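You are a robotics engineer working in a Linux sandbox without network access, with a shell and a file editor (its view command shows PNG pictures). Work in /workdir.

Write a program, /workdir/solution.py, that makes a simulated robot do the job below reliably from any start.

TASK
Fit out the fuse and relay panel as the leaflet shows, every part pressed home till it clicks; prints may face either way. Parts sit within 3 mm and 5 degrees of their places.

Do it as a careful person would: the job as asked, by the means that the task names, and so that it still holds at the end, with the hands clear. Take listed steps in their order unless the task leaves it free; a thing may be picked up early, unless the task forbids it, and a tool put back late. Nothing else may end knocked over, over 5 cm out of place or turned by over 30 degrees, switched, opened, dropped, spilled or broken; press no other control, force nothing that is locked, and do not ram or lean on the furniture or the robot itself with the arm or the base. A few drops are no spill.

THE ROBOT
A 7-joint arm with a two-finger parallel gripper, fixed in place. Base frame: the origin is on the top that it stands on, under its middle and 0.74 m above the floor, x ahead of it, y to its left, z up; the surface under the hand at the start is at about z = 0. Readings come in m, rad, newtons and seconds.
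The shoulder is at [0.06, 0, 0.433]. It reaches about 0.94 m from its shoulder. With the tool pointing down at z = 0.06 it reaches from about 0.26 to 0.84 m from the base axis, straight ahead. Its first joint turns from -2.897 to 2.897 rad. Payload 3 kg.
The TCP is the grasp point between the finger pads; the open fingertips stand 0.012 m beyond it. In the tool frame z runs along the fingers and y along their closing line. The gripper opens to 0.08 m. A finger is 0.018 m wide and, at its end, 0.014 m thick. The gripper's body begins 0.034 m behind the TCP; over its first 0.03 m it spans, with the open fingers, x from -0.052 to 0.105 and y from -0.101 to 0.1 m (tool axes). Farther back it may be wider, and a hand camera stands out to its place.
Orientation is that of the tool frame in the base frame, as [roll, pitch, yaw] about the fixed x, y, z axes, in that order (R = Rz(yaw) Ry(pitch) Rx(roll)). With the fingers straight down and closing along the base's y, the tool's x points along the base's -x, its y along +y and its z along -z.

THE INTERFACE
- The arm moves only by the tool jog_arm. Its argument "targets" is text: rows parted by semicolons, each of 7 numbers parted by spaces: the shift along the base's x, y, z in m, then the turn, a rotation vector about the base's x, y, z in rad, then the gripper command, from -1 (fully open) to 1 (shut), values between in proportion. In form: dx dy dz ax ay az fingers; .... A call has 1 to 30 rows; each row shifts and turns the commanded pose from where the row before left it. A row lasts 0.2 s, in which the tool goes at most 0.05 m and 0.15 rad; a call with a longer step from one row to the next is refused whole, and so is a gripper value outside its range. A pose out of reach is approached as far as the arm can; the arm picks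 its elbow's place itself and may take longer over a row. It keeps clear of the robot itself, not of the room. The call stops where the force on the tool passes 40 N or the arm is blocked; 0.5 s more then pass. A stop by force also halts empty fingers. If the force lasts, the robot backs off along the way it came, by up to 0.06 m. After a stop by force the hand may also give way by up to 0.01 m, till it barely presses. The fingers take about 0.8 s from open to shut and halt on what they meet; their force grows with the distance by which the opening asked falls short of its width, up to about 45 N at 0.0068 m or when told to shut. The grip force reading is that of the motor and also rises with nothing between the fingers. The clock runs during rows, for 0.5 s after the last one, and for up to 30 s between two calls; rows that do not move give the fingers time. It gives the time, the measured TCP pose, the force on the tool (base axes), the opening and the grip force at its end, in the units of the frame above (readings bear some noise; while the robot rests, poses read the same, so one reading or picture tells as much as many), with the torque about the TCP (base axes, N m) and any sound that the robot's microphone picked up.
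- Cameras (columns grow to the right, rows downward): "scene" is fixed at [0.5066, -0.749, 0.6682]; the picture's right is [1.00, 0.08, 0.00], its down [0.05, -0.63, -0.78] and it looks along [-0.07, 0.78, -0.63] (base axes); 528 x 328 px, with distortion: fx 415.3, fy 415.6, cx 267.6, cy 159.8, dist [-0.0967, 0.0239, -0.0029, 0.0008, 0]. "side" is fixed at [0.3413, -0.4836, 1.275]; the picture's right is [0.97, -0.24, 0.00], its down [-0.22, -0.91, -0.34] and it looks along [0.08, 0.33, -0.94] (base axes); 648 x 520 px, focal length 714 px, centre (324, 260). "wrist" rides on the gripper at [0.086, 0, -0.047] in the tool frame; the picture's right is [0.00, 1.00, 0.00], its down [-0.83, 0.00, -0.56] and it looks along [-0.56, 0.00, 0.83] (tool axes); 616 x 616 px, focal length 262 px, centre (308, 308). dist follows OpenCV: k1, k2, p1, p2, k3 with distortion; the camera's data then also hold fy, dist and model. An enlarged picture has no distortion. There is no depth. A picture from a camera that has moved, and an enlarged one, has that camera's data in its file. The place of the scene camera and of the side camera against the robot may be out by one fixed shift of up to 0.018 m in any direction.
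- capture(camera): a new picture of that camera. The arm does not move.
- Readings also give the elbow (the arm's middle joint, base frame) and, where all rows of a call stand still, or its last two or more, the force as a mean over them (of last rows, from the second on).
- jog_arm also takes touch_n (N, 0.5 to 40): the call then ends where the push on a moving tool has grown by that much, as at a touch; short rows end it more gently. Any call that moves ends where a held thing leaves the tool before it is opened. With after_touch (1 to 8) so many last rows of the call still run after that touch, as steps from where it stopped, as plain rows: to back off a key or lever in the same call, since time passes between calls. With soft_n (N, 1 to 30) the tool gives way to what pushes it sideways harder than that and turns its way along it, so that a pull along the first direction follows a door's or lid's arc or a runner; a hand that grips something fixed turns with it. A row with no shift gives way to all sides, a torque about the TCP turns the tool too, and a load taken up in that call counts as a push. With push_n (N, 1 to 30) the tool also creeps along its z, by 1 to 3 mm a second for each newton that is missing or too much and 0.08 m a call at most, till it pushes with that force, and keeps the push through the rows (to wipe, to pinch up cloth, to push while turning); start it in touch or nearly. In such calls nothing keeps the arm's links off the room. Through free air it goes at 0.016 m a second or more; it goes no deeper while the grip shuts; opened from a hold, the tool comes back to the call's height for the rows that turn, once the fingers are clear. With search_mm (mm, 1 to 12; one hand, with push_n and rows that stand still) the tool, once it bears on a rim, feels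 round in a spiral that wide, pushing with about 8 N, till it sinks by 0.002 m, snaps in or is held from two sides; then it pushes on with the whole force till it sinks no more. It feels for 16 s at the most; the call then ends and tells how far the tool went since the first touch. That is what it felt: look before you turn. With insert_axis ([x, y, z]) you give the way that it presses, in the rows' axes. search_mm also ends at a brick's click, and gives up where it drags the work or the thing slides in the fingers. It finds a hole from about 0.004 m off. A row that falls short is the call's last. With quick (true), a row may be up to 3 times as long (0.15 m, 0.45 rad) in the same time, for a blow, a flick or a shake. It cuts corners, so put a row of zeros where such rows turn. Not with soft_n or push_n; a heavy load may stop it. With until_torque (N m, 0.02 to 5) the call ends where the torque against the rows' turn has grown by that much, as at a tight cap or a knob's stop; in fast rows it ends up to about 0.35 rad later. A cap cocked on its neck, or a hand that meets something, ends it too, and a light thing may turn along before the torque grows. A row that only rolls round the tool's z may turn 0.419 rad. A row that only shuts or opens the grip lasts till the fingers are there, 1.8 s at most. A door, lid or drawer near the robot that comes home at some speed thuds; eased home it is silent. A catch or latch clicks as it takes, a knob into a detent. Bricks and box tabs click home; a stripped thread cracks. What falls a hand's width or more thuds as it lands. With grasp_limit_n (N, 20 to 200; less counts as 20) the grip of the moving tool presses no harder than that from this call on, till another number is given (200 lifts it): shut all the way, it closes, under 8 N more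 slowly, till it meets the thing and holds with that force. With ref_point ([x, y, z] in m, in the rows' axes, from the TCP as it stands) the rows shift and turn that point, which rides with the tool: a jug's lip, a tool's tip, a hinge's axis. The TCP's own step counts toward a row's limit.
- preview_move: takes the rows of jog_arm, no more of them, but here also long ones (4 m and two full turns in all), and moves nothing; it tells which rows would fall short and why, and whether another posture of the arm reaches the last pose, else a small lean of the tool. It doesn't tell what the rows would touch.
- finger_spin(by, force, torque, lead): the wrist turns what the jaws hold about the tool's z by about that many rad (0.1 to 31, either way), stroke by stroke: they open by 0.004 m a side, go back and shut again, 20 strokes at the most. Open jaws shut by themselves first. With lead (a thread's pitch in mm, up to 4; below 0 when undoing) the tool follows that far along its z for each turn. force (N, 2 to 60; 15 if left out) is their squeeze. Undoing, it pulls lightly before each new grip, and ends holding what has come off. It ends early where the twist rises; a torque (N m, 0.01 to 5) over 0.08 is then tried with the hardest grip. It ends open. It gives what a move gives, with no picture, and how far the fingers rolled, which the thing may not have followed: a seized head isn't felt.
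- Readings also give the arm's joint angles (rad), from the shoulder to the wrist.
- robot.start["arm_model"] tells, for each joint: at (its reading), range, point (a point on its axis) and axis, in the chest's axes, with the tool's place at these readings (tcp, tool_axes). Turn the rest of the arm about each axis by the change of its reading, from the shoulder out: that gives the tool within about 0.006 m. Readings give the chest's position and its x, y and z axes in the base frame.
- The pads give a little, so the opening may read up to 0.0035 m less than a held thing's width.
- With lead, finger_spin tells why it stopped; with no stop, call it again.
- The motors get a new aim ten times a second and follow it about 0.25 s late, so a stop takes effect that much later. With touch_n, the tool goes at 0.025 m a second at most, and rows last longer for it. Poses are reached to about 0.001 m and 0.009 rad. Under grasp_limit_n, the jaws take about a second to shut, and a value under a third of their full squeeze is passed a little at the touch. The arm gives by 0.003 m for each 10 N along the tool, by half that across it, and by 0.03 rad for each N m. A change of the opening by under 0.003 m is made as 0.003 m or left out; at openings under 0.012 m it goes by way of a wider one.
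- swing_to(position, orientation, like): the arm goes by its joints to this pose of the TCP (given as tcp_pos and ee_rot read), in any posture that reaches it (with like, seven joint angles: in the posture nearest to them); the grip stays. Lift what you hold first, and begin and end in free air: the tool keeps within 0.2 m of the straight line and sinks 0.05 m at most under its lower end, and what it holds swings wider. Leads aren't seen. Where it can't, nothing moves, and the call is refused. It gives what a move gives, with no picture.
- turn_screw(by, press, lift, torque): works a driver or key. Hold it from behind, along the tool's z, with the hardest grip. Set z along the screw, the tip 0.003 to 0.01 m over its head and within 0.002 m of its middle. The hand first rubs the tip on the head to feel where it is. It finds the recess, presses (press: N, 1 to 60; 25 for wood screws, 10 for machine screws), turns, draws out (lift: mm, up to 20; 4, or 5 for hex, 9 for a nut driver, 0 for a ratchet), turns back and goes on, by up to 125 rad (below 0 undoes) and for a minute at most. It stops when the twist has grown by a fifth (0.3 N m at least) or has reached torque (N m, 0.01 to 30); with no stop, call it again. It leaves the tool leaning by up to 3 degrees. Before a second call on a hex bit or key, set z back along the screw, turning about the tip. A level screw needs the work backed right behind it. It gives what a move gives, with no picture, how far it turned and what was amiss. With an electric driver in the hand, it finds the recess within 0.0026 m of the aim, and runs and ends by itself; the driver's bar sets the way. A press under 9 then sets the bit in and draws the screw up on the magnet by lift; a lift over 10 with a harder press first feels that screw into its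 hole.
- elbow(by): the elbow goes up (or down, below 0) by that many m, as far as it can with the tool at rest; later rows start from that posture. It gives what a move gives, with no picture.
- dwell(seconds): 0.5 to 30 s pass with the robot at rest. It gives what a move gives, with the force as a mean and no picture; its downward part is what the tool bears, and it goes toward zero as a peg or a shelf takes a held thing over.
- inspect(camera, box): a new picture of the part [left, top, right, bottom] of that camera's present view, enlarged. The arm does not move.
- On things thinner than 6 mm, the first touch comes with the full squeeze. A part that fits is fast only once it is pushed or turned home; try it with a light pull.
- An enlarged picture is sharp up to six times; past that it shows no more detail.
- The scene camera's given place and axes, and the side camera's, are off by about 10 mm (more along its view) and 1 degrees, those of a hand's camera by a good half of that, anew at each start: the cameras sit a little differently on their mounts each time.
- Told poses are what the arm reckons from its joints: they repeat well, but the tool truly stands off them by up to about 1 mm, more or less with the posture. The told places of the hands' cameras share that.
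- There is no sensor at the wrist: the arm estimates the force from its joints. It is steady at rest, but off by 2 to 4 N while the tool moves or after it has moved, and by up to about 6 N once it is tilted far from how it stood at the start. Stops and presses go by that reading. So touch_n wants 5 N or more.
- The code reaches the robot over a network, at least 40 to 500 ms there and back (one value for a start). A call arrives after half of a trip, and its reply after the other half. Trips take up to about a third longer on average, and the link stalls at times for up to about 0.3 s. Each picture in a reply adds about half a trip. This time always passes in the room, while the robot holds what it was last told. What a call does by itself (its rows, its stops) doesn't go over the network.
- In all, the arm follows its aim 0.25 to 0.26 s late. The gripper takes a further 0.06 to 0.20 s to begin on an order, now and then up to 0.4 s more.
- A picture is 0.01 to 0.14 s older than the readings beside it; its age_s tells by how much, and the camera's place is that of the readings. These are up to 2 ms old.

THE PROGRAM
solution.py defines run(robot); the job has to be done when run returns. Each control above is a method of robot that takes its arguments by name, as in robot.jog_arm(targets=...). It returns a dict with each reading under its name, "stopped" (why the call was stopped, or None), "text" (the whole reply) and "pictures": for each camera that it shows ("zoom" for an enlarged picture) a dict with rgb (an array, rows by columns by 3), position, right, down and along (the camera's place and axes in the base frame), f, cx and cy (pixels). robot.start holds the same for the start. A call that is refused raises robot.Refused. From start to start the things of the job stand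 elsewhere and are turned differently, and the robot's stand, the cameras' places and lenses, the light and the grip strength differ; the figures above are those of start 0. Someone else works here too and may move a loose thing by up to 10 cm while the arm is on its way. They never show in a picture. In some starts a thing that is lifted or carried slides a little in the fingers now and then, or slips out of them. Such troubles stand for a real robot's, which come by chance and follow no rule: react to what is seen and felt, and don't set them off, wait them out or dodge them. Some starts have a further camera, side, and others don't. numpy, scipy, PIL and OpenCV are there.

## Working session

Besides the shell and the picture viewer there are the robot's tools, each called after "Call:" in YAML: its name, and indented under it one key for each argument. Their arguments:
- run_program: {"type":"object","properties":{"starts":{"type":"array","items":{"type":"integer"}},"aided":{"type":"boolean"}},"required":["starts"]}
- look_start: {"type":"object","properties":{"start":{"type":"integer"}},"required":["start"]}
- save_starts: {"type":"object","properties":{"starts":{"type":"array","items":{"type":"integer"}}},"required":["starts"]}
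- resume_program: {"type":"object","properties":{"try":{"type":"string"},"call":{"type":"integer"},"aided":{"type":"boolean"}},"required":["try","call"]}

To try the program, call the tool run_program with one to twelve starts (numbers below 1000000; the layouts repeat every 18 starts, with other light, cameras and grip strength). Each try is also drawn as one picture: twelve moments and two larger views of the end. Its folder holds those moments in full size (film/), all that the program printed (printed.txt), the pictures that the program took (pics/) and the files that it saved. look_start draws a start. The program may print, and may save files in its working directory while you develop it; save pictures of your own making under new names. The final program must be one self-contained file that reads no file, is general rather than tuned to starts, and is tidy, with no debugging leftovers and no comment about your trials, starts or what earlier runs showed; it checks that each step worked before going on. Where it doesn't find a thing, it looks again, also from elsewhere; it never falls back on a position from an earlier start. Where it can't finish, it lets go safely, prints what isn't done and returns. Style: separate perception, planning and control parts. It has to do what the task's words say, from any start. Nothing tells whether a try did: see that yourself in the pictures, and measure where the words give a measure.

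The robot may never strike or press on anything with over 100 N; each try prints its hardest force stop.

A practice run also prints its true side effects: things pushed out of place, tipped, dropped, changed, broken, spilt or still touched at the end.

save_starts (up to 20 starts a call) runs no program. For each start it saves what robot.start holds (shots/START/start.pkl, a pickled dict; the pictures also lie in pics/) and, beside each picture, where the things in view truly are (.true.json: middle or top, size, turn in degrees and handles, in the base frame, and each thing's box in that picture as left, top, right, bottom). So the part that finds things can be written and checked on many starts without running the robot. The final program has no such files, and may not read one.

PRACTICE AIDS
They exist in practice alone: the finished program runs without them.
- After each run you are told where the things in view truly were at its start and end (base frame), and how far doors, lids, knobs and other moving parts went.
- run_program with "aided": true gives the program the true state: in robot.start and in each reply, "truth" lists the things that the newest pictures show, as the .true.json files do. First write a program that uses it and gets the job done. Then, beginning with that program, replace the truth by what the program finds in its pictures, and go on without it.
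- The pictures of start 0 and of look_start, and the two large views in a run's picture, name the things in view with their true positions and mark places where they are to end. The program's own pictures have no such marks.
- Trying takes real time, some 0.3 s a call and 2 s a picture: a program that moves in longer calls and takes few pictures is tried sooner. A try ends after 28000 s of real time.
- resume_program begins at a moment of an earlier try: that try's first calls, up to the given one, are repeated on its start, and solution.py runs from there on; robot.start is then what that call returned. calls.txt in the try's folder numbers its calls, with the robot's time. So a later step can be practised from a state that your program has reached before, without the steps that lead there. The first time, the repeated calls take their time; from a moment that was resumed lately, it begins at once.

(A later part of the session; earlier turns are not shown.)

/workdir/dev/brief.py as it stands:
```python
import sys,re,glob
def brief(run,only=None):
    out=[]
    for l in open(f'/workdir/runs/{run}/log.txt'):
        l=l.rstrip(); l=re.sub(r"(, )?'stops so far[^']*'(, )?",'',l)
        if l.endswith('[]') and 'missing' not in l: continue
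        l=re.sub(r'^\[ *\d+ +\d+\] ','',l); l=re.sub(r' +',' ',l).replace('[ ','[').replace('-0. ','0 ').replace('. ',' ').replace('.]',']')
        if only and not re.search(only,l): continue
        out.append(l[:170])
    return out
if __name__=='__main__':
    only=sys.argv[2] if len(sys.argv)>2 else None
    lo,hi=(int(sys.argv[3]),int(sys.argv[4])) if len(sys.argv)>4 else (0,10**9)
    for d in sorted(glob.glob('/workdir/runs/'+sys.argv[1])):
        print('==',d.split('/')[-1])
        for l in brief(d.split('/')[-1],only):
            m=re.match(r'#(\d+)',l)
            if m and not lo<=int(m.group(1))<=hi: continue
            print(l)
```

```bash
cd /workdir/dev; cat src/75_looking.py src/80_handling.py src/90_job.py
```

```text
# ======================================================================================
# Control: getting about and looking
# ======================================================================================

UNEXPLORED = Boxes.spanning((200, 1300, -1300, 1300, 0, 285), (0, 200, 280, 1300, 0, 285), (0, 200, -1300, -220, 0, 285))


class Scout:
    """Takes the hand round the bench and keeps the knowledge of it up to date."""

    def __init__(self, driver, arm):
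        self.driver, self.arm = driver, arm
        self.bench = Bench(spot_panel([View(picture) for picture in driver.reply['pictures'].values()]))
        self.load = Boxes()
        self.blanks = {kind: [] for kind in KIT}

    def hand(self):
        return PALM + fingers(self.driver.opening) + self.load

    def travel(self, goal, joints, obstacles):
        """Swings to a posture; a leg that the arm will not swing is followed with the tool."""
        driver = self.driver
        way = self.arm.route(driver.joints, joints, self.hand(), obstacles)
        if way is None:
            raise Trouble('there is no clear way')
        for step, tool in zip(way, [*self.arm.tools(way)[:-1], goal]):
            if not driver.swing(tool, step):
                between = self.arm.tools(np.linspace(driver.joints, step, 8)[1:-1])
                if not driver.follow(*[(one, 0.025) for one in (*between, tool)]):
                    raise Trouble('the arm did not get through')

    def visit(self, place, toward, distance, obstacles, roll=None, blockers=Boxes()):
        """Brings the camera to look at a place; tells whether it got there."""
        goals, costs = lookouts(place, unit(toward), distance, self.driver.mount.true(), self.bench.screens() + blockers, roll)
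        for _ in range(3):
            choice = best_posture(self.arm, goals, costs, self.hand(), obstacles, self.driver.joints)
            if choice is None:
                break
            try:
                self.travel(*choice, obstacles)
                return True
            except Trouble:
                costs = costs + 3 * (norm(goals[:, :3] - choice[0][:3], axis=(1, 2)) < 1)
        return False

    def mask(self, views, boxes=Boxes(), margin=0.003):
        for view in views:
            view.hide((fingers(view.opening) + PALM[:2]).grown(margin).at(view.tool) + boxes)

    def survey(self):
        """Finds the panel, the leaflet, the boards and the parts."""
        driver, bench = self.driver, self.bench
        driver.glide(pose(Z * max(0.36 - driver.tool[2, 3], 0)) @ driver.aim)
        self.orient_panel()
        wide, tiles = self.sweep(bench.room() + STAND + UNEXPLORED)
        self.place_leaflet(wide, 0.02)
        self.calibrate()
        self.place_leaflet(wide, 0.003)
        self.take_stock(tiles, (0,))

    def orient_panel(self):
        """Tells the panel's front from its back by its labels, looking again until they show."""
        driver, bench = self.driver, self.bench
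        for roll in (None, 0, np.pi / 2, -np.pi / 2):
            if self.visit(bench.place(0, 0), Z, 0.43, STAND + UNEXPLORED, roll):
                yaws = np.concatenate([np.arange(-8, 9, 2), np.arange(172, 189, 2)]) * DEG
                panel, score = align_labels(driver.zoom(bench.place(0, 0), 0.17), bench.panel, 0.05, yaws)
                if score > 0.42:
                    bench.panel = panel
                    return
                bench.panel = spot_panel([driver.look()])
        raise Trouble('the panel was not found')

    def sweep(self, obstacles, toward=Z):
        """Wide pictures from over the whole bench, and enlarged ones that tile it."""
        wide, tiles = [], []
        for x, y in ((0, 0.06), (-0.26, 0.06), (-0.26, -0.16), (0, -0.16), (0.26, -0.16), (0.26, 0.06)):
            if self.visit(self.bench.place(x, y), toward, 0.42, obstacles):
                wide.append(self.driver.look())
                for dx, dy in itertools.product((-0.1, 0.1), repeat=2):
                    tiles.append(self.driver.zoom(self.bench.place(x + dx, y + dy), 0.125))
        if len(wide) < 3:
            raise Trouble('the bench could not be looked over')
        return wide, tiles

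    def place_leaflet(self, wide, margin):
        bench = self.bench
        self.mask(wide, STAND.grown(margin), margin)
        bench.table = table_hue(wide, bench.panel)
        bench.leaflet = find_leaflet(wide, bench.panel, bench.table)

    def calibrate(self):
        """Looks at the panel's labels from all sides to learn how the camera sits on the hand."""
        bench = self.bench
        middle_of_deck = bench.place(0, -0.015, DECK)
        low_things = Boxes.spanning((-550, 550, -350, 350, 0, 50)).at(bench.panel)
        obstacles = bench.room() + STAND + bench.screens().grown(0.02)[len(STAND):] + low_things
        inward = heading(self.arm.shoulder - middle_of_deck)
        views = []
        for twist in (0, 0.7, -0.7):
            for x, y, distance, roll in ((0, 0, 0.19, 0), (0.6, -0.2, 0.2, 1.6), (0, -0.65, 0.3, 1.0),
                                         (0, -0.1, 0.33, -0.5), (-0.6, -0.2, 0.2, -1.6), (0, -0.6, 0.18, -2.5)):
                if self.visit(middle_of_deck, bench.panel[:3, :3] @ [x, y, 1], distance, obstacles, inward + roll + twist):
                    views.append(self.driver.zoom(middle_of_deck, 0.11))
            panel, misfit = calibrate(views, bench.panel, self.driver.mount)
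            if misfit < 0.2 * MM:
                bench.panel = panel
                return
        raise Trouble('the camera could not be calibrated')

    def take_stock(self, tiles, levels):
        """Finds the boards and the loose parts; faint ones are also sought at these levels on the panel."""
        bench = self.bench
        screens = bench.screens().grown(0.003) + bench.cleared().loose().grown(MM)
        self.mask(tiles, screens + PANEL.at(bench.panel).grown(-2 * MM))
        bench.boards = find_boards(tiles, bench.panel, bench.table)

        def search(kind, zone, halves):
            return [(score, frame) for score, frame in candidates(kind, bench.table, tiles, zone, halves, bench.fixtures())
                    if all(norm(middle(kind.shape, frame) - blank) > 0.012 for blank in self.blanks[kind])]

        options = {kind: search(kind, bench.panel, ZONE) for kind in KIT if kind not in bench.fitted}
        found = assign(options)
        self.mask(tiles, screens)
        for kind, level in itertools.product(options, levels):
            if kind not in found or found[kind][0] < (0.1 if level else 0.3):
                options[kind] += search(kind, bench.panel @ pose(Z * level), (0.125, 0.075))
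                options[kind].sort(key=lambda fit: -fit[0])
        bench.parts = bench.cleared().parts
        bench.parts.update({kind: frame for kind, (_, frame) in assign(options).items()})

    def find(self, kind):
        """Makes sure where a part lies, and looks the bench over again if it is not where it was."""
        bench = self.bench
        front, outward = -bench.panel[:3, 1], unit(bench.place(0, 0) * [1, 1, 0])
        for attempt, slant in enumerate((0 * Z, 0 * Z, 0.35 * front, 0.35 * outward, 0 * Z)):
            if kind in bench.parts and self.examine(kind):
                return
            if attempt == 3:
                self.blanks[kind].clear()
            self.driver.grip(0.08)
            self.take_stock(self.sweep(bench.obstacles(), Z + slant)[1], (0, DECK))
        if kind not in bench.parts or not self.examine(kind):
            raise Trouble(f'the {kind.name} was not found')

    def doubt(self, kind):
        """Takes what has passed for a part to be something else, so that it is sought anew."""
        if kind in self.bench.parts:
            self.blanks[kind].append(middle(kind.shape, self.bench.parts.pop(kind)))

    def examine(self, kind):
        """Looks at a part closely from three sides; tells whether it is there."""
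        bench, guess = self.bench, self.bench.parts[kind]
        place, views = middle(kind.shape, guess), []
        blockers = bench.fixtures() + bench.loose(kind)
        for x, y in ((0.45, -0.35), (-0.45, -0.35), (0, 0.05)):
            if self.visit(place, bench.panel[:3, :3] @ [x, y, 1], 0.22, bench.obstacles(), blockers=blockers):
                views.append(self.driver.zoom(place, 0.045 + 0.3 * kind.shape.size.max()))
        self.mask(views)
        blockers = (blockers + bench.screens()).grown(-MM)
        floor = bench.panel[2, 3] + DECK * (place[2] > DECK and PANEL.at(bench.panel).distances(place).min() < 0.03)
        fit = pinpoint(kind, bench.table, views, guess, bench.panel[2, 3], floor, blockers)
        if fit[0] < kind.faintest:
            self.blanks[kind].append(place)
            return False
        bench.parts[kind] = settled(kind, bench.table, views, fit, floor + np.array([0, 0.008]), blockers)
        return True

    def sight(self, kind):
        """The small level move that takes a part from where it is thought to lie to where the camera sees it."""
        bench, shape, frame = self.bench, kind.shape, self.bench.parts[kind]
        view = self.driver.zoom(middle(shape, frame), 0.012 + 0.6 * shape.size.max())
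        self.mask([view], margin=MM)
        blockers = (bench.fixtures() + bench.loose(kind)).grown(-MM)
        score, seen = refit(kind, bench.table, [view], frame, blockers, (3 * MM, 1.5 * MM, 1.2 * MM))
        shift, spin = difference(seen @ pose(shape.middle), frame @ pose(shape.middle))
        if score < 0.5 * kind.faintest or norm(shift) > 3 * MM:
            raise Trouble(f'the {kind.name} is not where it was')
        place = middle(shape, frame)
        return pose(place + shift * [1, 1, 0]) @ turn(Z * spin[2]) @ pose(-place)

    def has_slid(self, kind, local):
        """Whether the part in the hand is seen to sit otherwise than it was taken."""
        size = kind.shape.size.max()
        view = self.driver.zoom(middle(kind.shape, self.driver.tool @ inv(local)), 0.015 + 0.6 * size)
        self.mask([view], margin=0.3 * MM)
        shift, spin = slide_in_hand(kind, self.bench.table, view, local)
        return abs(shift[2]) > 1.2 * MM + 0.04 * size or norm(spin) > 16 * DEG

    def sight_panel(self):
        """The small move that takes the panel from where it is thought to stand to where the camera sees it."""
        bench = self.bench
        view = self.driver.zoom(bench.place(0, -0.015, DECK), 0.11)
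        panel = sight_panel(view, bench.panel, bench.fixtures() + bench.cleared().loose() + self.hand().at(view.tool))
        return np.eye(4) if panel is None else panel @ inv(bench.panel)
# ======================================================================================
# Control: handling the parts
# ======================================================================================

def holds_part(shape, local, opening):
    """Whether an opening of the fingers goes with a part held in this way, by its pins or by its body."""
    closing = np.abs(local[:3, 1])
    return shape.size @ closing - 3.5 * MM < opening < np.ptp(shape.corners @ closing) + 1.5 * MM


class Fitter:
    """Takes the parts, lays them ready where need be, starts them in their places and presses them home."""

    def __init__(self, robot):
        self.driver, self.arm = Driver(robot), Arm(robot.start)
        self.scout = Scout(self.driver, self.arm)
        self.bench = self.scout.bench
        self.carried = None

    def planner(self):
        return Planner(self.arm, self.bench, self.driver.joints)

    def install(self, kind):
        """Fits one part, beginning anew from a look at it whenever a step fails."""
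        self.bench.shunned, failures = [], 0
        for _ in range(20):
            self.scout.find(kind)
            try:
                hold = self.planner().fit(kind) if len(self.bench.shunned) < 3 else None
                if hold is None:
                    self.make_ready(kind)
                    continue
                self.take(kind, hold)
                clicks = self.driver.clicks
                self.start(kind, hold, fussy=failures < 2)
                self.press(kind, clicks)
                return
            except Trouble:
                self.put_back()
                failures += 1
                if failures == 10:
                    raise
                if failures % 5 == 0:
                    self.bench.shunned = []
                    self.scout.doubt(kind)
        raise Trouble(f'the {kind.name} could not be laid ready')

    def make_ready(self, kind):
        """Takes a part to where it can be fitted from, or else clears away one that is in the way."""
        if self.shift(kind, (0, 15)):
            return
        for other in self.planner().hindrances(kind):
            self.scout.find(other)
            if self.shift(other, (0, 15, 30)):
                return
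        if not self.shift(kind, (30, 45)):
            raise Trouble(f'there is no room to take the {kind.name}')

    def shift(self, kind, skews):
        """Carries or slides a part to a better spot; tells whether there was a way to."""
        planner = self.planner()
        if len(self.bench.shunned) < 2:
            hold = planner.move(kind, skews) or planner.drag(kind)
        else:
            hold = planner.drag(kind) or planner.move(kind, skews)
        if hold is None:
            return False
        if hold.slide is None:
            self.take(kind, hold)
            self.set_down(kind, hold, hold.leave)
        else:
            self.slide(kind, hold)
        self.bench.parts[kind], self.bench.shunned = hold.rest, []
        return True

    def come_over(self, kind, hold):
        """Brings the hand over a part, and corrects the hold by a last look at it."""
        driver, scout, bench, way = self.driver, self.scout, self.bench, hold.take
        bench.shunned.append(way.tool)
        driver.grip(hold.opening)
        scout.travel(way.hover, way.joints, bench.obstacles())
        try:
            if not driver.glide(pose(way.back * 0.045) @ way.tool, 0.012):
                raise Trouble(f'the hand was stopped over the {kind.name}')
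            correction = scout.sight(kind)
        except Trouble:
            driver.withdraw(way)
            raise
        bench.parts[kind] = correction @ bench.parts[kind]
        return correction

    def slide(self, kind, hold):
        """Presses the shut fingertips on a part and draws it along, until they are there or sink off it."""
        driver, way = self.driver, hold.take
        place = middle(kind.shape, self.bench.parts[kind])
        tool = pose(apply(self.come_over(kind, hold), place[None])[0] - place) @ way.tool
        if not driver.touch(raised(tool, 4 * MM), raised(tool, -4 * MM)):
            driver.withdraw(way)
            raise Trouble(f'the fingers did not meet the {kind.name}')
        pressed = raised(driver.aim, -2.5 * MM)
        for leg in np.array_split(hold.slide, len(hold.slide) // 2):
            if not driver.follow(*[(pose(shift) @ pressed, 5.1 * MM) for shift in leg]) or (
                    driver.tool[2, 3] < pressed[2, 3] + 0.5 * MM):
                hold.rest = pose(leg[0] - hold.slide[-1] - 0.6 * (leg[-1] - leg[0])) @ hold.rest
                hover = pose(way.back * HOVER) @ driver.aim
                return driver.withdraw(Approach(driver.aim, hover, driver.joints, 0))
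        driver.withdraw(hold.leave)

    def take(self, kind, hold):
        """Grips a part and lifts it."""
        driver, way = self.driver, hold.take
        way.tool = self.come_over(kind, hold) @ way.tool
        try:
            way.tool = self.reach_down(kind, way)
            driver.grip(0, limit=20 if abs(hold.local[2, 1]) > 0.5 else 200)
            if not holds_part(kind.shape, hold.local, driver.opening):
                raise Trouble(f'the fingers did not close on the {kind.name}')
        except Trouble:
            self.let_go(hold.opening, way)
            raise
        shift, spin = difference(inv(way.tool) @ driver.tool, np.eye(4))
        hold.local = nudged(hold.local, [shift[0], 0, shift[2], 0, spin[1], 0])
        hold.held, self.carried = driver.opening, (kind, hold)
        self.scout.load = kind.shape.solid.at(inv(hold.local))
        driver.withdraw(way)
        self.check_grip()

    def reach_down(self, kind, way):
        """Brings the fingers round a part; tips that go close to its floor feel for it.

        Gives the pose meant for the tool, with the height of the floor as it was felt.
        """
        driver, tool = self.driver, way.tool
        gap = fingers(0).at(tool).corners()[..., 2].min() - underside(kind.shape, self.bench.parts[kind])
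        beyond = (gap + 4 * MM) / way.back[2] if gap < 2 * MM else 0
        if driver.touch(pose(way.back * 5 * MM) @ tool, pose(-way.back * beyond) @ tool):
            rounding = 0.35 * MM * abs(np.sin(2 * lean_of(tool)))
            early = driver.tool[2, 3] - tool[2, 3] + gap + rounding
            if not beyond or early > 2.5 * MM:
                raise Trouble(f'the fingers met something beside the {kind.name}')
            return raised(tool, early)
        if beyond:
            driver.glide(tool)
        return tool

    def check_grip(self):
        kind, hold = self.carried
        if abs(self.driver.opening - hold.held) > 2.5 * MM:
            raise Trouble(f'the {kind.name} slipped')

    def put_back(self):
        """Lays what the hand still holds where it was taken, or else right below."""
        driver = self.driver
        for attempt in range(4):
            if self.carried is None:
                return
            kind, hold = self.carried
            driver.glide(driver.aim)
            hold.held = driver.opening
            if hold.held < 2 * MM:
                self.carried, self.scout.load = None, Boxes()
            elif attempt < 3:
                with contextlib.suppress(Trouble):
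                    self.set_down(kind, hold, hold.take)
            else:
                below = Approach(raised(driver.aim, -driver.aim[2, 3]), driver.aim, driver.joints, 0)
                driver.glide(below.tool, 5 * MM, touch_n=6)
                self.let_go(hold.opening, below)

    def set_down(self, kind, hold, way):
        """Lowers the part in the hand along a way until it rests, and lets it go."""
        self.scout.travel(way.hover, way.joints, self.bench.obstacles(kind))
        self.check_grip()
        if self.driver.glide(pose(way.back * 0.035) @ way.tool, 0.015):
            self.driver.touch(pose(way.back * 4 * MM) @ way.tool, raised(way.tool, -3 * MM))
        self.let_go(hold.opening, way)

    def let_go(self, opening, way):
        self.driver.grip(opening)
        self.carried, self.scout.load = None, Boxes()
        self.driver.withdraw(way)

    def start(self, kind, hold, fussy):
        """Starts the part in the hand in its place, and lets it go; if fussy, not one that seems to have slid."""
        driver, scout, way = self.driver, self.scout, hold.leave
        scout.travel(way.hover, way.joints, self.bench.obstacles(kind))
        self.check_grip()
        goal = scout.sight_panel() @ hold.goal
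        try:
            if not driver.glide(raised(goal @ hold.local, 0.04), 0.015):
                raise Trouble('the hand was stopped over the panel')
            self.check_grip()
            if fussy and scout.has_slid(kind, hold.local):
                raise Trouble(f'the {kind.name} slid in the fingers')
            self.enter(kind, goal @ hold.local)
        except Trouble:
            driver.withdraw(way)
            raise
        self.bench.parts[kind] = goal
        self.let_go(hold.width + LET_GO, way)

    def enter(self, kind, tool):
        """Pushes the part in the hand down into its socket, feeling round for it where it bears on the rim."""
        driver, depth = self.driver, kind.entry - kind.proud

        def left():
            return driver.tool[2, 3] - tool[2, 3]

        driver.feel(raised(tool, depth + 2.5 * MM), raised(tool, -3.5 * MM), 16)
        for attempt in range(4):
            self.check_grip()
            if left() < (min(2.2 * MM, depth - 1.8 * MM) if attempt else 1.3 * MM):
                return
            if attempt == 3 or left() > depth + 4 * MM:
                break
            driver.search(2.5 + 0.5 * attempt)
            driver.feel(driver.aim, raised(driver.aim, -3.5 * MM - left()), 16)
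        raise Trouble(f'the {kind.name} would not go in')

    def press(self, kind, clicks):
        """Presses a part that has been started until it is home; clicks tells how many were heard before that.

        The arm gives like a spring, so the depth that it is sent to sets the force.
        """
        driver, bench = self.driver, self.bench
        way = self.planner().press(kind)
        if way is None:
            raise Trouble(f'there is no room to press the {kind.name}')
        driver.grip(0)
        self.scout.travel(way.hover, way.joints, bench.obstacles())
        driver.glide(raised(way.tool, 0.03), 0.02)
        near, home = raised(way.tool, kind.entry + 2 * MM), False
        for depth in (6, 8, 10, 10, 10):
            stopped = driver.feel(near, raised(way.tool, -MM * (5 if driver.clicks > clicks else depth)), 36)
            near, left = driver.aim, driver.tool[2, 3] - way.tool[2, 3]
            seated = left < 2 * MM if driver.clicks > clicks else depth == 10 and left < 0.8 * MM
            home = seated and not stopped and left > -3 * MM
            if home or left < -3 * MM:
                break
        driver.withdraw(way)
        if not home:
            raise Trouble(f'the {kind.name} did not go home')
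        bench.parts[kind] = bench.home(kind)
        bench.fitted.append(kind)

    def stand_clear(self):
        self.put_back()
        self.driver.glide(raised(self.driver.aim, max(0.25 - self.driver.tool[2, 3], 0)))
# ======================================================================================
# The job
# ======================================================================================

def fit_out(fitter):
    """Works through the leaflet; the cover stays off while a fuse is missing."""
    fitter.scout.survey()
    for kind in KIT:
        if kind.shape is COVER and any(other.shape is FUSE and other not in fitter.bench.fitted for other in KIT):
            continue
        try:
            fitter.install(kind)
        except (Trouble, ValueError) as trouble:
            print(f'The {kind.name} is left out: {trouble}.')
            fitter.stand_clear()


def run(robot):
    fitter = Fitter(robot)
    try:
        fit_out(fitter)
    except (Trouble, ValueError, robot.Refused) as trouble:
        print(f'The work had to stop: {trouble}.')
    fitter.stand_clear()
    missing = [kind.name for kind in KIT if kind not in fitter.bench.fitted]
    print('Not fitted: ' + ', '.join(missing) + '.' if missing else 'Every part is pressed home.')
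```

```bash
cd /workdir/dev; cat tail.py; cat build.py; cat sv.py; cat ed.py; cat calls.sh
```

```text
import pickle, time, os, resource
LOG = open('log.txt', 'w'); T0 = time.time()
np.set_printoptions(suppress=True, linewidth=200, precision=4)
cv2.setNumThreads(1)
def log(*a): print('[%4.0f %4.0f]' % (time.time() - T0, time.process_time()), *a, file=LOG, flush=True)
def pack(v):
    return dict(rgb=cv2.imencode('.png', v.rgb)[1], told=v.told, focal=v.focal, centre=v.centre, tool=v.tool, opening=v.opening)
import traceback
NAMES = dict(zip([k.name for k in KIT], ['twenty amp fuse','ten amp fuse','five amp fuse','fifteen amp fuse','seven and a half amp fuse','thirty amp fuse','fuse cover','starter relay','lamp relay','flasher unit','ignition unit','diode block','test port bung']))
TRUTH = {}
CALLS = open('calls2.txt', 'w')
class Spy:
    def __init__(s, robot): s.robot = robot; s.n = 0; s.start = robot.start; s.Refused = robot.Refused
    def __getattr__(s, name):
        f = getattr(s.robot, name)
        def call(**k):
            s.n += 1
            try: r = f(**k)
            except s.Refused as e:
                log('#%d REFUSED' % s.n, name, e); raise
            for t in r.get('truth') or []: TRUTH[t['name']] = t
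            if 'tcp_pos' in r:
                kk = {a: (b.split(';')[0] + ' x%d' % (b.count(';') + 1) if a == 'targets' else b) for a, b in k.items() if a not in ('like', 'position', 'orientation')}
                extra = [l for l in r['text'].splitlines() if l.split(':')[0] not in ('t', 'tcp_pos', 'ee_rot', 'ft_force', 'ft_torque', 'grip_width', 'finger_force', 'joint angles', 'elbow', 'chest position', 'chest axes') and not l.startswith(('joints allow', 'stops so far'))]
                print(s.n, r['t'], name, kk, r['tcp_pos'], r['ee_rot'], 'F', r['ft_force'], 'w', r['grip_width'], r['finger_force'], extra, file=CALLS, flush=True)
                odd = [l for l in extra if 'changed by as much as was asked' not in l and not l.startswith(('mean', 'heard: snap'))]
                if odd and name in ('jog_arm', 'swing_to'): log('#%d' % s.n, name, [l[:110] for l in odd])
            return r
        return call
def mm(v): return (np.asarray(v) * 1000).round(1)
def vec(F): return np.concatenate([mm(F[:3, 3]), np.degrees(Rotation.from_matrix(F[:3, :3]).as_rotvec()).round(1)])
def centre(shape, F): return apply(F, ((shape.corners.min(0) + shape.corners.max(0)) / 2)[None])[0]
def versus(kind, F):
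    t = TRUTH.get(NAMES[kind.name])
    return '' if t is None else 'err %s tilt %.0f/%s' % (mm(centre(kind.shape, F) - t['centre']), np.degrees(np.arccos(np.clip(F[2, 2], -1, 1))), t.get('tilt'))
def wrap(cls, name, after=None, before=None):
    f = getattr(cls, name)
    def g(s, *a, **k):
        if before: before(s, *a, **k)
        try: r = f(s, *a, **k)
        except Trouble as e:
            if not hasattr(e, 'seen'): log('#%d  %s TROUBLE' % (SPY.n, name), e)
            e.seen = 1; raise
        except Exception:
            log('#%d  %s CRASH' % (SPY.n, name), traceback.format_exc()[-700:]); raise
        if after: after(s, r, *a, **k)
        return r
    setattr(cls, name, g)
_zoom = Driver.zoom
RECENT = []
def zoom(s, *a):
    s.last = _zoom(s, *a); RECENT.append(pack(s.last)); del RECENT[:-24]; return s.last
Driver.zoom = zoom
def keep(tag, s, kind, F, count=1):
    pickle.dump(dict(tag=tag, kind=kind and kind.name, F=F, view=RECENT[-1], views=RECENT[-count:], error=s.driver.mount.error, table=s.bench.table, truth=kind and TRUTH.get(NAMES[kind.name])), open('shot_%03d_%s.pkl' % (SPY.n, tag), 'wb'))
LAST = {}
def spy_fn(name):
    f = globals()[name]
    def g(*a, **k):
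        LAST[name + '_args'] = a; LAST[name] = f(*a, **k); return LAST[name]
    globals()[name] = g
for _n in ('pinpoint', 'slide_in_hand', 'refit'): spy_fn(_n)
wrap(Scout, 'travel'); wrap(Scout, 'find'); wrap(Scout, 'survey', lambda s, r: log('#%d surveyed' % SPY.n, vec(s.driver.mount.error)))
def stock(s, r, *a):
    log('#%d stock' % SPY.n, len(s.bench.boards), 'missing', [k.name for k in KIT if k not in s.bench.parts], 'off', [k.name for k, F in s.bench.parts.items() if NAMES[k.name] in TRUTH and norm(centre(k.shape, F) - TRUTH[NAMES[k.name]]['centre']) > 0.012])
    keep('stock', s, None, None, len(a[0])); state(s)
wrap(Scout, 'take_stock', stock)
def examined(s, r, k):
    log('#%d examine' % SPY.n, k.name, r, '%.2f' % LAST['pinpoint'][0], mm(middle(k.shape, inv(s.bench.panel) @ s.bench.parts[k])), s.bench.parts[k][2, :3].round(2), versus(k, s.bench.parts[k]))
    keep('examine', s, k, (LAST['pinpoint_args'][3], s.bench.parts[k]), len(LAST['pinpoint_args'][2]))
wrap(Scout, 'examine', examined)
wrap(Scout, 'sight', lambda s, r, k: log('#%d  sight %.2f' % (SPY.n, LAST['refit'][0]), mm(middle(k.shape, r @ s.bench.parts[k]) - middle(k.shape, s.bench.parts[k])), vec(r)[5]))
wrap(Scout, 'sight_panel', lambda s, r: log('#%d  panel' % SPY.n, vec(inv(s.bench.panel @ pose(Z * DECK)) @ r @ s.bench.panel @ pose(Z * DECK))))
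wrap(Scout, 'has_slid', lambda s, r, k, l: (log('#%d  held' % SPY.n, r, mm(LAST['slide_in_hand'][0]), (LAST['slide_in_hand'][1] / DEG).round(1), versus(k, s.driver.last.tool @ inv(l))), keep('held', s, k, s.driver.last.tool @ inv(l))))
wrap(Fitter, 'reach_down', lambda s, r, k, way: log('#%d  down' % SPY.n, mm(r[2, 3] - way.tool[2, 3]), vec(inv(r) @ s.driver.tool)))
wrap(Fitter, 'come_over')
wrap(Fitter, 'take', lambda s, r, k, h: log('#%d  took %.1f of %.1f' % (SPY.n, h.held * 1000, h.width * 1000)), lambda s, k, h: log('#%d take' % SPY.n, k.name, 'move' if h.rest is not None else 'FIT', 'cost %.1f lean %.0f->%.0f' % (h.cost, lean_of(h.tool) / DEG, lean_of(h.leave.tool) / DEG), 'closing', h.local[:3, 1].round(), mm(h.local[:3, 3])))
wrap(Fitter, 'slide', lambda s, r, k, h: log('#%d  slid to' % SPY.n, mm(middle(k.shape, inv(s.bench.panel) @ h.rest))), lambda s, k, h: log('#%d slide' % SPY.n, k.name, 'lean %.0f' % (lean_of(h.tool) / DEG), mm(h.slide[-1])))
wrap(Fitter, 'start'); wrap(Fitter, 'set_down', lambda s, r, k, h, w: log('#%d  set down' % SPY.n, '' if h.rest is None or w is h.take else mm(middle(k.shape, inv(s.bench.panel) @ h.rest)))); wrap(Fitter, 'make_ready')
FEELS = []
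wrap(Driver, 'feel', lambda s, r, near, goal, force: FEELS.append((r, s.tool, s.force[2], s.clicks)))
wrap(Driver, 'search', lambda s, r, w: FEELS.append(('S', s.tool, s.force[2], s.clicks)))
_enter = Fitter.enter
def enter(s, kind, tool):
    del FEELS[:]; c = s.driver.clicks
    try: _enter(s, kind, tool)
    finally: log('#%d  enter' % SPY.n, *['%s%s F%.0f%s' % ({True: '!', False: '', 'S': 'S'}[r], mm((t[:3, 3] - tool[:3, 3]) @ np.transpose([unit(np.cross(tool[:3, 1], Z)), tool[:3, 1], Z])), f, 'c' * (k - c)) for r, t, f, k in FEELS])
Fitter.enter = enter
_press = Fitter.press
def press(s, kind, c):
    del FEELS[:]
    try: _press(s, kind, c); log('#%d DONE' % SPY.n, kind.name)
    except Trouble as e: log('#%d  press TROUBLE' % SPY.n, e); raise
    finally: log('#%d  press' % SPY.n, *['%s%.1f F%.0f%s' % ('!' * r, 1000 * (t[2, 3] - 0.012 - (s.bench.home(kind)[2, 3] + kind.shape.corners[:, 2].max())), f, 'c' * (k - c)) for r, t, f, k in FEELS])
Fitter.press = press
def state(s):
    b = s.bench
    pickle.dump(dict(n=SPY.n, panel=b.panel, table=b.table, leaflet=b.leaflet, boards=b.boards, parts={k.name: f for k, f in b.parts.items()}, fitted=[k.name for k in b.fitted], error=s.driver.mount.error, told=s.driver.mount.told(), joints=s.driver.joints, start={k: v for k, v in SPY.start.items() if k != 'pictures'}), open('state_%03d.pkl' % SPY.n, 'wb'))
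wrap(Fitter, 'planner', None, state)
_run = run
def run(robot):
    global SPY
    SPY = Spy(robot)
    try: _run(SPY)
    except Exception: log(traceback.format_exc()[-900:])
    log('end', SPY.n, resource.getrusage(0).ru_maxrss)
import sys,glob,os
def text(tail=None,skip=()):
    parts=[open(f).read().rstrip('\n') for f in sorted(glob.glob('/workdir/dev/src/*.py')) if not any(s in f for s in skip)]
    if tail: parts.append(open(tail).read().rstrip('\n'))
    return '\n\n\n'.join(parts)+'\n'
if __name__=='__main__':
    open('/workdir/dev/sol.py','w').write(text())
    if len(sys.argv)>1: open('/workdir/solution.py','w').write(text(None if sys.argv[1]=='final' else sys.argv[1]))
import sys; sys.path.insert(0,'/workdir/dev')
from data import *
FITS=pickle.load(open('/workdir/dev/fits.pkl','rb'))
def unpack(p,m):
    v=View.__new__(View); v.rgb=cv2.imdecode(p['rgb'],1); v.told=p['told']; v.focal=p['focal']; v.centre=p['centre']; v.lens=None; v.mount=m; v.blurred={}; v.hidden=np.zeros(v.rgb.shape[:2],bool); v.tool=p['tool']; v.opening=p['opening']; return v
def survey(i):
    d=pickle.load(open(glob.glob(f'/workdir/runs/01[56]_start{i}/survey.pkl')[0],'rb')); m=Mount(); m.samples=[d['told']]; m.error=d['error']; d['mount']=m
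    for k in ('wide','tiles','cal'): d[k]=[unpack(p,m) for p in d[k]]
    return d
def truths():
    if not os.path.exists('/workdir/dev/th.pkl'):
        out={}
        for i in range(18):
            d=pickle.load(open(path_of(i),'rb')); out[i]=truth_of(i,d)
        pickle.dump(out,open('/workdir/dev/th.pkl','wb'))
    return pickle.load(open('/workdir/dev/th.pkl','rb'))
TH=truths()
def mask(views,boxes,margin=0.003):
    for view in views: view.hide((fingers(view.opening) + PALM[:2]).grown(margin).at(view.tool) + boxes)
def bench_of(i):
    l=pickle.load(open('/workdir/dev/large.pkl','rb'))[i]; b=Bench(l['panel']); b.table=l['table']; b.leaflet=l['leaflet']; b.boards=l['boards']; return b
def shot(p):
    d=pickle.load(open(p,'rb')); m=Mount(); m.error=d['error']; d['v']=unpack(d['view'],m); d['k']=d['kind'] and [k for k in KIT if k.name==d['kind']][0]; return d
def mm(v): return (np.asarray(v) * 1000).round(1)
def vec(F): return np.concatenate([mm(F[:3, 3]), np.degrees(Rotation.from_matrix(F[:3, :3]).as_rotvec()).round(1)])
import json
def run_views(run,calls,mount):
    ins=[int(l.split()[0]) for l in open(f'/workdir/runs/{run}/calls.txt') if l.split()[-1]=='inspect']
    pics=sorted(glob.glob(f'/workdir/runs/{run}/pics/*_zoom.png'),key=lambda p:int(os.path.basename(p).split('_')[0]))
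    out=[]
    for c in calls:
        p=pics[ins.index(c)]; j=json.load(open(p[:-3]+'json')); j['rgb']=cv2.imread(p)[...,::-1].copy(); v=View(j,mount); v.tool=v.told@inv(mount.told()); v.opening=0.03; out.append(v)
    return out
def run_state(run,n):
    p=[q for q in sorted(glob.glob(f'/workdir/runs/{run}/state_*.pkl'),key=lambda q:int(q.split('_')[-1][:-4])) if int(q.split('_')[-1][:-4])<=n][-1]; d=pickle.load(open(p,'rb')); K={k.name:k for k in KIT}
    b=Bench(d['panel']); b.table=d['table']; b.leaflet=d['leaflet']; b.boards=d['boards']; b.parts={K[k]:f for k,f in d['parts'].items()}; b.fitted=[K[k] for k in d['fitted']]
    m=Mount(); m.samples=[d['told']]; m.error=d['error']; return b,m,Arm(d['start']),d['joints']
def inspects(run,n,count=3):
    return [c for c in (int(l.split()[0]) for l in open(f'/workdir/runs/{run}/calls.txt') if l.split()[-1]=='inspect') if c<=n][-count:]
KK={k.name.split()[0]:k for k in KIT}
def sub(path, *pairs):
    p='/workdir/dev/'+path; s=open(p).read()
    for a,b in pairs:
        assert s.count(a)==1,(path,a,s.count(a))
        s=s.replace(a,b)
    open(p,'w').write(s)
#!/bin/bash
awk -v a=$2 -v b=$3 '$1>=a && $1<=b' /workdir/runs/$1/calls2.txt | sed "s/stopped in row \([0-9]*\): the force on the tool changed by as much as was asked; the commanded pose now lies on the row.s line, as far along as the tool got/STOP \1/; s/-\?0\.000000/0/g; s/'targets': //; s/jog_arm //; s/'mean force: [^']*'//" | sed "s/'stops so far[^']*'//; s/stopped in row \([0-9]*\): the force on the tool passed[^']*/FORCE \1/" | cut -c1-${4:-230}
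```

```bash
cd /workdir/dev; python3 brief.py '026_start3' | awk '/flasher/{f=1} f' | head -120
```

```text
#683 examine flasher unit True 0.26 [372.3 -58.8 13 ] [-1 0 -0] err [0.1 1.3 -0.2] tilt 90/90
#683 take flasher unit move cost 1.4 lean 30->30 closing [0 -1 -0] [-2.7 0 17.5]
#687 sight 0.28 [-0.4 -0.9 0 ] 0.1
#688 jog_arm ['stopped in row 17: the force on the tool passed its limit at 40 N (the readings are from after the stop); the ']
#688 down 1.4 [0.2 -0.5 1.2 0 -0.1 0.1]
#690 took 25.5 of 26.0
#696 set down [150 -160 13]
#703 examine flasher unit True 0.20 [150.5 -159.3 13 ] [-1 0 -0] err [0.2 1.2 -0.2] tilt 90/90
#703 take flasher unit FIT cost 0.7 lean 52->38 closing [0 1 0] [-2.3 0 21.5]
#709 sight 0.26 [-0.4 -0.2 0 ] 0.5
#710 down 1.1 [-0.5 -0.1 1.2 0 -0.1 0 ]
#712 jog_arm ['stopped in row 7: the held thing left the tool; the commanded pose is now the measured one']
#713 take TROUBLE the flasher unit slipped
#723 examine flasher unit False 0.05 [150.1 -159.5 13 ] [-1 0 -0] err [92.8 174 -0.2] tilt 90/90
#761 stock 2 missing [] off ['flasher unit']
#769 examine flasher unit True 0.29 [53.7 27.6 55.8] [0.17 0.98 -0.1 ] err [-10.2 357.4 43.1] tilt 96/90
#769 take flasher unit move cost 0.9 lean 10->6 closing [1 0 0] [0 6.4 16.3]
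#773 sight 0.25 [0.2 2.2 0 ] -1.7
#774 down 0.0 [0.2 0 0.2 0.1 -0.1 -0.2]
#777 take TROUBLE the fingers did not close on the flasher unit
#785 examine flasher unit True 0.29 [63.7 28.4 46.7] [0.98 0.19 -0.04] err [-0.2 358 33.7] tilt 93/90
#785 slide flasher unit lean 0 [10 30 0]
#789 sight 0.16 [1.2 -2.4 0 ] 2.8
#791 slide TROUBLE the fingers did not meet the flasher unit
#798 examine flasher unit True 0.31 [64.5 31.7 42.3] [0.21 0.97 -0.1 ] err [0.7 361.4 29.6] tilt 96/90
#798 slide flasher unit lean 0 [20 30 0]
#801 sight 0.21 [1.7 -0.3 0 ] 1.0
#803 slide TROUBLE the fingers did not meet the flasher unit
#810 examine flasher unit True 0.33 [65.2 32 41.8] [0.98 -0.2 -0.02] err [1.4 361.8 28.7] tilt 91/90
#810 slide flasher unit lean 0 [20 30 0]
#816 sight 0.21 [-0.1 0.3 0 ] -0.3
#818 slide TROUBLE the fingers did not meet the flasher unit
#856 stock 2 missing [] off ['flasher unit']
#863 examine flasher unit True 0.26 [65.1 28.6 46.5] [0.97 0.23 -0.01] err [1.3 358.4 33.3] tilt 91/90
#863 take flasher unit move cost 1.3 lean 13->1 closing [0 1 0] [17.8 0 17.2]
#868 sight 0.20 [0.3 2.2 0 ] -1.3
#869 down 0.0 [0.8 -0.1 0.1 -0.1 0.1 -0.1]
#872 take TROUBLE the fingers did not close on the flasher unit
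#879 examine flasher unit True 0.28 [56 31.8 42.9] [0.19 0.98 0.06] err [-7.9 361.7 29.4] tilt 87/90
#879 take flasher unit move cost 2.0 lean 0->4 closing [1 0 0] [0 17 18.1]
#884 sight 0.39 [0.4 -0.1 0 ] 1.0
#885 down 0.0 [0.3 0.3 -0.7 0 -0.1 0 ]
#888 take TROUBLE the fingers did not close on the flasher unit
#895 examine flasher unit True 0.30 [56.8 25.6 49.8] [0.01 -0.09 -1 ] err [-2.2 355.3 41.1] tilt 175/90
#895 take flasher unit move cost 2.5 lean 16->28 closing [0 1 0] [-0.5 0 1.2]
#899 sight 0.17 [-2.6 0.1 0 ] -3.2
#900 down 0.0 [0.6 0 0.1 0.2 0.2 -0.1]
#903 take TROUBLE the fingers did not close on the flasher unit
#910 examine flasher unit True 0.33 [54.2 25.1 49.9] [0.04 0.19 -0.98] err [-6.1 354.8 41.1] tilt 169/90
#910 slide flasher unit lean 0 [40 40 0]
#915 sight 0.09 [0.7 0 0 ] -1.6
#917 slide TROUBLE the fingers did not meet the flasher unit
#924 examine flasher unit True 0.29 [54.4 29.1 50.7] [0.33 0.13 -0.94] err [-5.6 357.4 41.7] tilt 159/90
#924 slide flasher unit lean 0 [30 30 0]
#928 sight 0.22 [1.1 -1.1 0 ] -1.2
#930 slide TROUBLE the fingers did not meet the flasher unit
#941 examine ignition unit True 0.53 [383.5 -115 11 ] [0 1 0] err [0.3 1.3 -0.2] tilt 90/90
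#941 take ignition unit FIT cost 0.7 lean 44->46 closing [1 0 -0] [0 4.7 23 ]
#948 sight 0.64 [-0.1 0.1 0 ] 0.2
#949 down 1.3 [-0.5 0.5 1.1 0 -0.1 0.1]
#951 took 45.5 of 46.0
#956 panel [0 0 0 0 0 -0]
#958 held False [-0.1 -1.7 0.9] [5.4 0 0 ] err [0 0.2 -0.6] tilt 0/0
#960 jog_arm ['the tool went since the first touch: [-0.001, -0.001, 0.0]', 'stopped in row 1: it sank and bears again, or is held from two sides; the commanded pose is n
#961 enter ![-0.4 0.1 2.6] F-4 S[-1.5 0.9 -1.8] F-1 [-1.5 0.9 -1.8] F2
#970 DONE ignition unit
#970 press 1.0 F16 -0.1 F20c
#978 examine diode block True 0.62 [-5.6 -195.9 6.5] [0 1 -0] err [0.4 0.7 -0.7] tilt 90/90
#978 take diode block FIT cost 2.4 lean 44->46 closing [1 0 -0] [0 9.2 30.5]
#982 sight 0.85 [-0.1 0 0 ] 0.1
#983 down 1.0 [-1.3 -0.4 0.3 -0.2 -0.2 0.2]
#985 took 17.0 of 18.0
#989 panel [-0.1 -0.1 0.4 0 0 0 ]
#991 held False [0 -2 -1] [7 -0.1 0.1] err [1.2 0 0.9] tilt 0/1
#993 jog_arm ['the tool went since the first touch: [0.0006, -0.0002, 0.0002]', 'stopped in row 1: it sank and bears again, or is held from two sides; the commanded pose 
#994 enter ![-0.4 -0.4 4.5] F-2 S[-0.4 -0.9 -2.1] F0 [-0.4 -0.9 -2.5] F4
#1002 DONE diode block
#1002 press -0.2 F15c
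#1009 examine test port bung True 0.53 [12.3 92.2 8.5] [0 1 -0] err [0 1.1 -0.7] tilt 90/90
#1009 take test port bung move cost 3.3 lean 0->0 closing [0 0 -1] [-4 4.3 2.7]
#1015 sight 0.54 [-0.2 -0.7 0 ] -0.0
#1016 down 0.9 [0.5 0.4 0.8 0 -0.1 -0.2]
#1018 took 19.2 of 21.3
#1024 set down [150 -160 8.5]
#1032 examine test port bung True 0.61 [151.2 -159 8.5] [0 1 0] err [0.5 0.6 0.3] tilt 90/90
#1032 take test port bung FIT cost 2.0 lean 52->38 closing [1 0 -0] [0 6.8 11.8]
#1038 sight 0.59 [-0.3 0.1 0 ] -0.1
#1039 down 1.1 [-0.4 0.6 1.3 0 -0.1 -0.2]
#1041 took 14.5 of 17.0
#1045 panel [0.1 0 -0.1 0 0 0 ]
#1047 held False [-0.2 -4.5 1.2] [-0.9 -0.1 0.1] err [1.3 0.1 -0.4] tilt 0/0
#1048 enter [-0.7 0.4 0.6] F11
#1055 DONE test port bung
#1055 press -0.7 F11c
end 1056 466584
```

```bash
cd /workdir/dev; python3 brief.py '026_*' 'TROUBLE|CRASH|REFUSED|stock|end|jog_arm|swing_to|slide' | cut -c1-150
```

```text
== 026_start1
#61 stock 2 missing [] off []
#69 slide 20 A fuse lean 27 [10 50 0]
#75 jog_arm ['stopped in row 3: the force on the tool passed its limit at 40 N (the readings are from after the stop); the c']
#86 slide 20 A fuse lean 27 [10 50 0]
#92 jog_arm ['stopped in row 4: the force on the tool passed its limit at 40 N (the readings are from after the stop); the c']
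#167 jog_arm ['stopped in row 17: the force on the tool passed its limit at 40 N (the readings are from after the stop); the ']
#178 jog_arm ['the tool went since the first touch: [-0.0001, 0.0003, -0.0036]', 'stopped in row 1: it sank and bears again, or is held from two sides
#204 jog_arm ['stopped in row 1: the force on the tool passed its limit at 40 N (the readings are from after the stop); the c']
#225 jog_arm ['stopped in row 17: the force on the tool passed its limit at 40 N (the readings are from after the stop); the ']
#429 jog_arm ['the tool went since the first touch: [0.0001, 0.0009, -0.0052]', 'stopped in row 1: it sank and bears again, or is held from two sides;
#442 REFUSED swing_to it found no way there; nothing moved
#562 REFUSED swing_to it found no way there; nothing moved
#590 jog_arm ['the tool went since the first touch: [-0.0001, -0.0007, 0.0002]', 'stopped in row 1: it sank and bears again, or is held from two sides
#633 jog_arm ['stopped in row 17: the force on the tool passed its limit at 40 N (the readings are from after the stop); the ']
#662 sight TROUBLE the test port bung is not where it was
#710 stock 2 missing [] off []
end 763 457040
== 026_start2
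#61 stock 2 missing [] off []
#361 jog_arm ['stopped in row 18: the force on the tool passed its limit at 40 N (the readings are from after the stop); the ']
#390 jog_arm ['the tool went since the first touch: [0.0006, 0.003, -0.0035]']
#472 jog_arm ['the tool went since the first touch: [-0.0002, -0.0009, -0.0053]', 'stopped in row 1: it sank and bears again, or is held from two side
#497 jog_arm ['stopped in row 18: the force on the tool passed its limit at 40 N (the readings are from after the stop); the ']
#590 jog_arm ['the tool went since the first touch: [-0.0002, -0.0019, -0.006]', 'stopped in row 1: it sank and bears again, or is held from two sides
#627 jog_arm ['the tool went since the first touch: [-0.0008, -0.0008, -0.0085]', 'stopped in row 1: it sank and bears again, or is held from two side
#683 jog_arm ['the tool went since the first touch: [-0.0006, -0.0016, -0.0067]', 'stopped in row 1: it sank and bears again, or is held from two side
end 754 450792
== 026_start3
#61 stock 2 missing [] off []
#94 jog_arm ['stopped in row 16: the force on the tool passed its limit at 40 N (the readings are from after the stop); the ']
#122 slide 10 A fuse lean 15 [0 -10 0]
#144 reach_down TROUBLE the fingers met something beside the 10 A fuse
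#192 start TROUBLE the 10 A fuse slid in the fingers
#252 REFUSED swing_to it found no way there; nothing moved
#254 REFUSED swing_to it found no way there; nothing moved
#256 REFUSED swing_to it found no way there; nothing moved
#257 jog_arm ['out of reach, approached as far as the arm can: row 11 (row 11: joint 5, 6 at its end (1 is at the shoulder); ']
#257 travel TROUBLE the arm did not get through
#320 press TROUBLE the 5 A fuse did not go home
#377 REFUSED swing_to it found no way there; nothing moved
#522 jog_arm ['the tool went since the first touch: [0.0002, -0.0015, -0.0058]', 'stopped in row 1: it sank and bears again, or is held from two sides
#609 jog_arm ['the tool went since the first touch: [-0.0013, -0.0005, -0.0012]', 'stopped in row 1: it sank and bears again, or is held from two side
#664 jog_arm ['the tool went since the first touch: [0.0005, 0.0003, -0.0063]', 'stopped in row 1: it sank and bears again, or is held from two sides;
#688 jog_arm ['stopped in row 17: the force on the tool passed its limit at 40 N (the readings are from after the stop); the ']
#712 jog_arm ['stopped in row 7: the held thing left the tool; the commanded pose is now the measured one']
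#713 take TROUBLE the flasher unit slipped
#761 stock 2 missing [] off ['flasher unit']
#777 take TROUBLE the fingers did not close on the flasher unit
#785 slide flasher unit lean 0 [10 30 0]
#791 slide TROUBLE the fingers did not meet the flasher unit
#798 slide flasher unit lean 0 [20 30 0]
#803 slide TROUBLE the fingers did not meet the flasher unit
#810 slide flasher unit lean 0 [20 30 0]
#818 slide TROUBLE the fingers did not meet the flasher unit
#856 stock 2 missing [] off ['flasher unit']
#872 take TROUBLE the fingers did not close on the flasher unit
#888 take TROUBLE the fingers did not close on the flasher unit
#903 take TROUBLE the fingers did not close on the flasher unit
#910 slide flasher unit lean 0 [40 40 0]
#917 slide TROUBLE the fingers did not meet the flasher unit
#924 slide flasher unit lean 0 [30 30 0]
#930 slide TROUBLE the fingers did not meet the flasher unit
#960 jog_arm ['the tool went since the first touch: [-0.001, -0.001, 0.0]', 'stopped in row 1: it sank and bears again, or is held from two sides; the
#993 jog_arm ['the tool went since the first touch: [0.0006, -0.0002, 0.0002]', 'stopped in row 1: it sank and bears again, or is held from two sides;
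end 1056 466584
== 026_start4
#62 stock 2 missing [] off []
#209 slide 15 A fuse lean 36 [-160 60 0]
#351 jog_arm ['stopped in row 13: the force on the tool passed its limit at 40 N (the readings are from after the stop); the ']
#435 jog_arm ['heard: thud']
#444 press TROUBLE the fuse cover did not go home
#513 jog_arm ['the tool went since the first touch: [0.0003, -0.0006, -0.0058]', 'stopped in row 1: it sank and bears again, or is held from two sides
#584 REFUSED swing_to it found no way there; nothing moved
#586 jog_arm ["out of reach, approached as far as the arm can: row 1 (row 1: the arm would meet the robot's body; short by 0."]
#587 jog_arm ["out of reach, approached as far as the arm can: row 4 (row 4: the arm would meet the robot's body; short by 0."]
#588 jog_arm ["out of reach, approached as far as the arm can: row 5 (row 5: the arm would meet the robot's body; short by 0."]
#588 come_over TROUBLE the hand was stopped over the flasher unit
#630 jog_arm ['the tool went since the first touch: [-0.0004, 0.0001, -0.0043]', 'stopped in row 1: it sank and bears again, or is held from two sides
#685 jog_arm ['the tool went since the first touch: [-0.0006, -0.0008, -0.0085]', 'stopped in row 1: it sank and bears again, or is held from two side
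#740 jog_arm ['the tool went since the first touch: [-0.0009, -0.001, -0.0007]', 'stopped in row 1: it sank and bears again, or is held from two sides
end 801 453412
== 026_start6
#56 stock 2 missing [] off []
#74 jog_arm ['stopped in row 13: the force on the tool passed its limit at 40 N (the readings are from after the stop); the ']
#120 sight TROUBLE the 10 A fuse is not where it was
#168 stock 2 missing [] off []
#300 jog_arm ['the tool went since the first touch: [-0.0003, -0.002, -0.0034]', 'stopped in row 1: it sank and bears again, or is held from two sides
#328 take TROUBLE the fingers did not close on the 7.5 A fuse
#376 jog_arm ['the tool went since the first touch: [-0.0028, 0.0005, -0.002]', 'stopped in row 1: it sank and bears again, or is held from two sides;
#408 jog_arm ['the tool went since the first touch: [-0.0018, -0.0012, -0.0002]', 'stopped in row 1: it sank and bears again, or is held from two side
#423 slide fuse cover lean 0 [-120 120 0]
#438 slide fuse cover lean 0 [-200 190 0]
#471 jog_arm ['heard: thud', 'stopped in row 7: the held thing left the tool; the commanded pose is now the measured one']
#472 take TROUBLE the fuse cover slipped
#535 jog_arm ['the tool went since the first touch: [-0.0007, 0.0, -0.0039]', 'stopped in row 1: it sank and bears again, or is held from two sides; t
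#613 jog_arm ['stopped in row 7: the held thing left the tool; the commanded pose is now the measured one']
#614 take TROUBLE the flasher unit slipped
#639 jog_arm ['the tool went since the first touch: [-0.0007, -0.001, -0.004]', 'stopped in row 1: it sank and bears again, or is held from two sides;
#667 jog_arm ['stopped in row 1: the force on the tool passed its limit at 40 N (the readings are from after the stop); the c']
#692 jog_arm ['the tool went since the first touch: [-0.0013, 0.0002, -0.0085]', 'stopped in row 1: it sank and bears again, or is held from two sides
#724 jog_arm ['the tool went since the first touch: [0.0016, 0.0024, -0.0057]', 'stopped in row 1: it sank and bears again, or is held from two sides;
#758 jog_arm ['the tool went since the first touch: [-0.0002, -0.0004, -0.0039]', 'stopped in row 1: it sank and bears again, or is held from two side
end 767 466652
== 026_start7
#60 stock 2 missing [] off []
#67 slide 20 A fuse lean 46 [-20 120 0]
#363 slide fuse cover lean 0 [-70 -50 0]
#403 press TROUBLE the fuse cover did not go home
#474 jog_arm ['the tool went since the first touch: [0.0012, -0.0007, -0.0045]', 'stopped in row 1: it sank and bears again, or is held from two sides
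#587 jog_arm ['stopped in row 3: the force on the tool passed its limit at 40 N (the readings are from after the stop); the c']
end 751 453172
```

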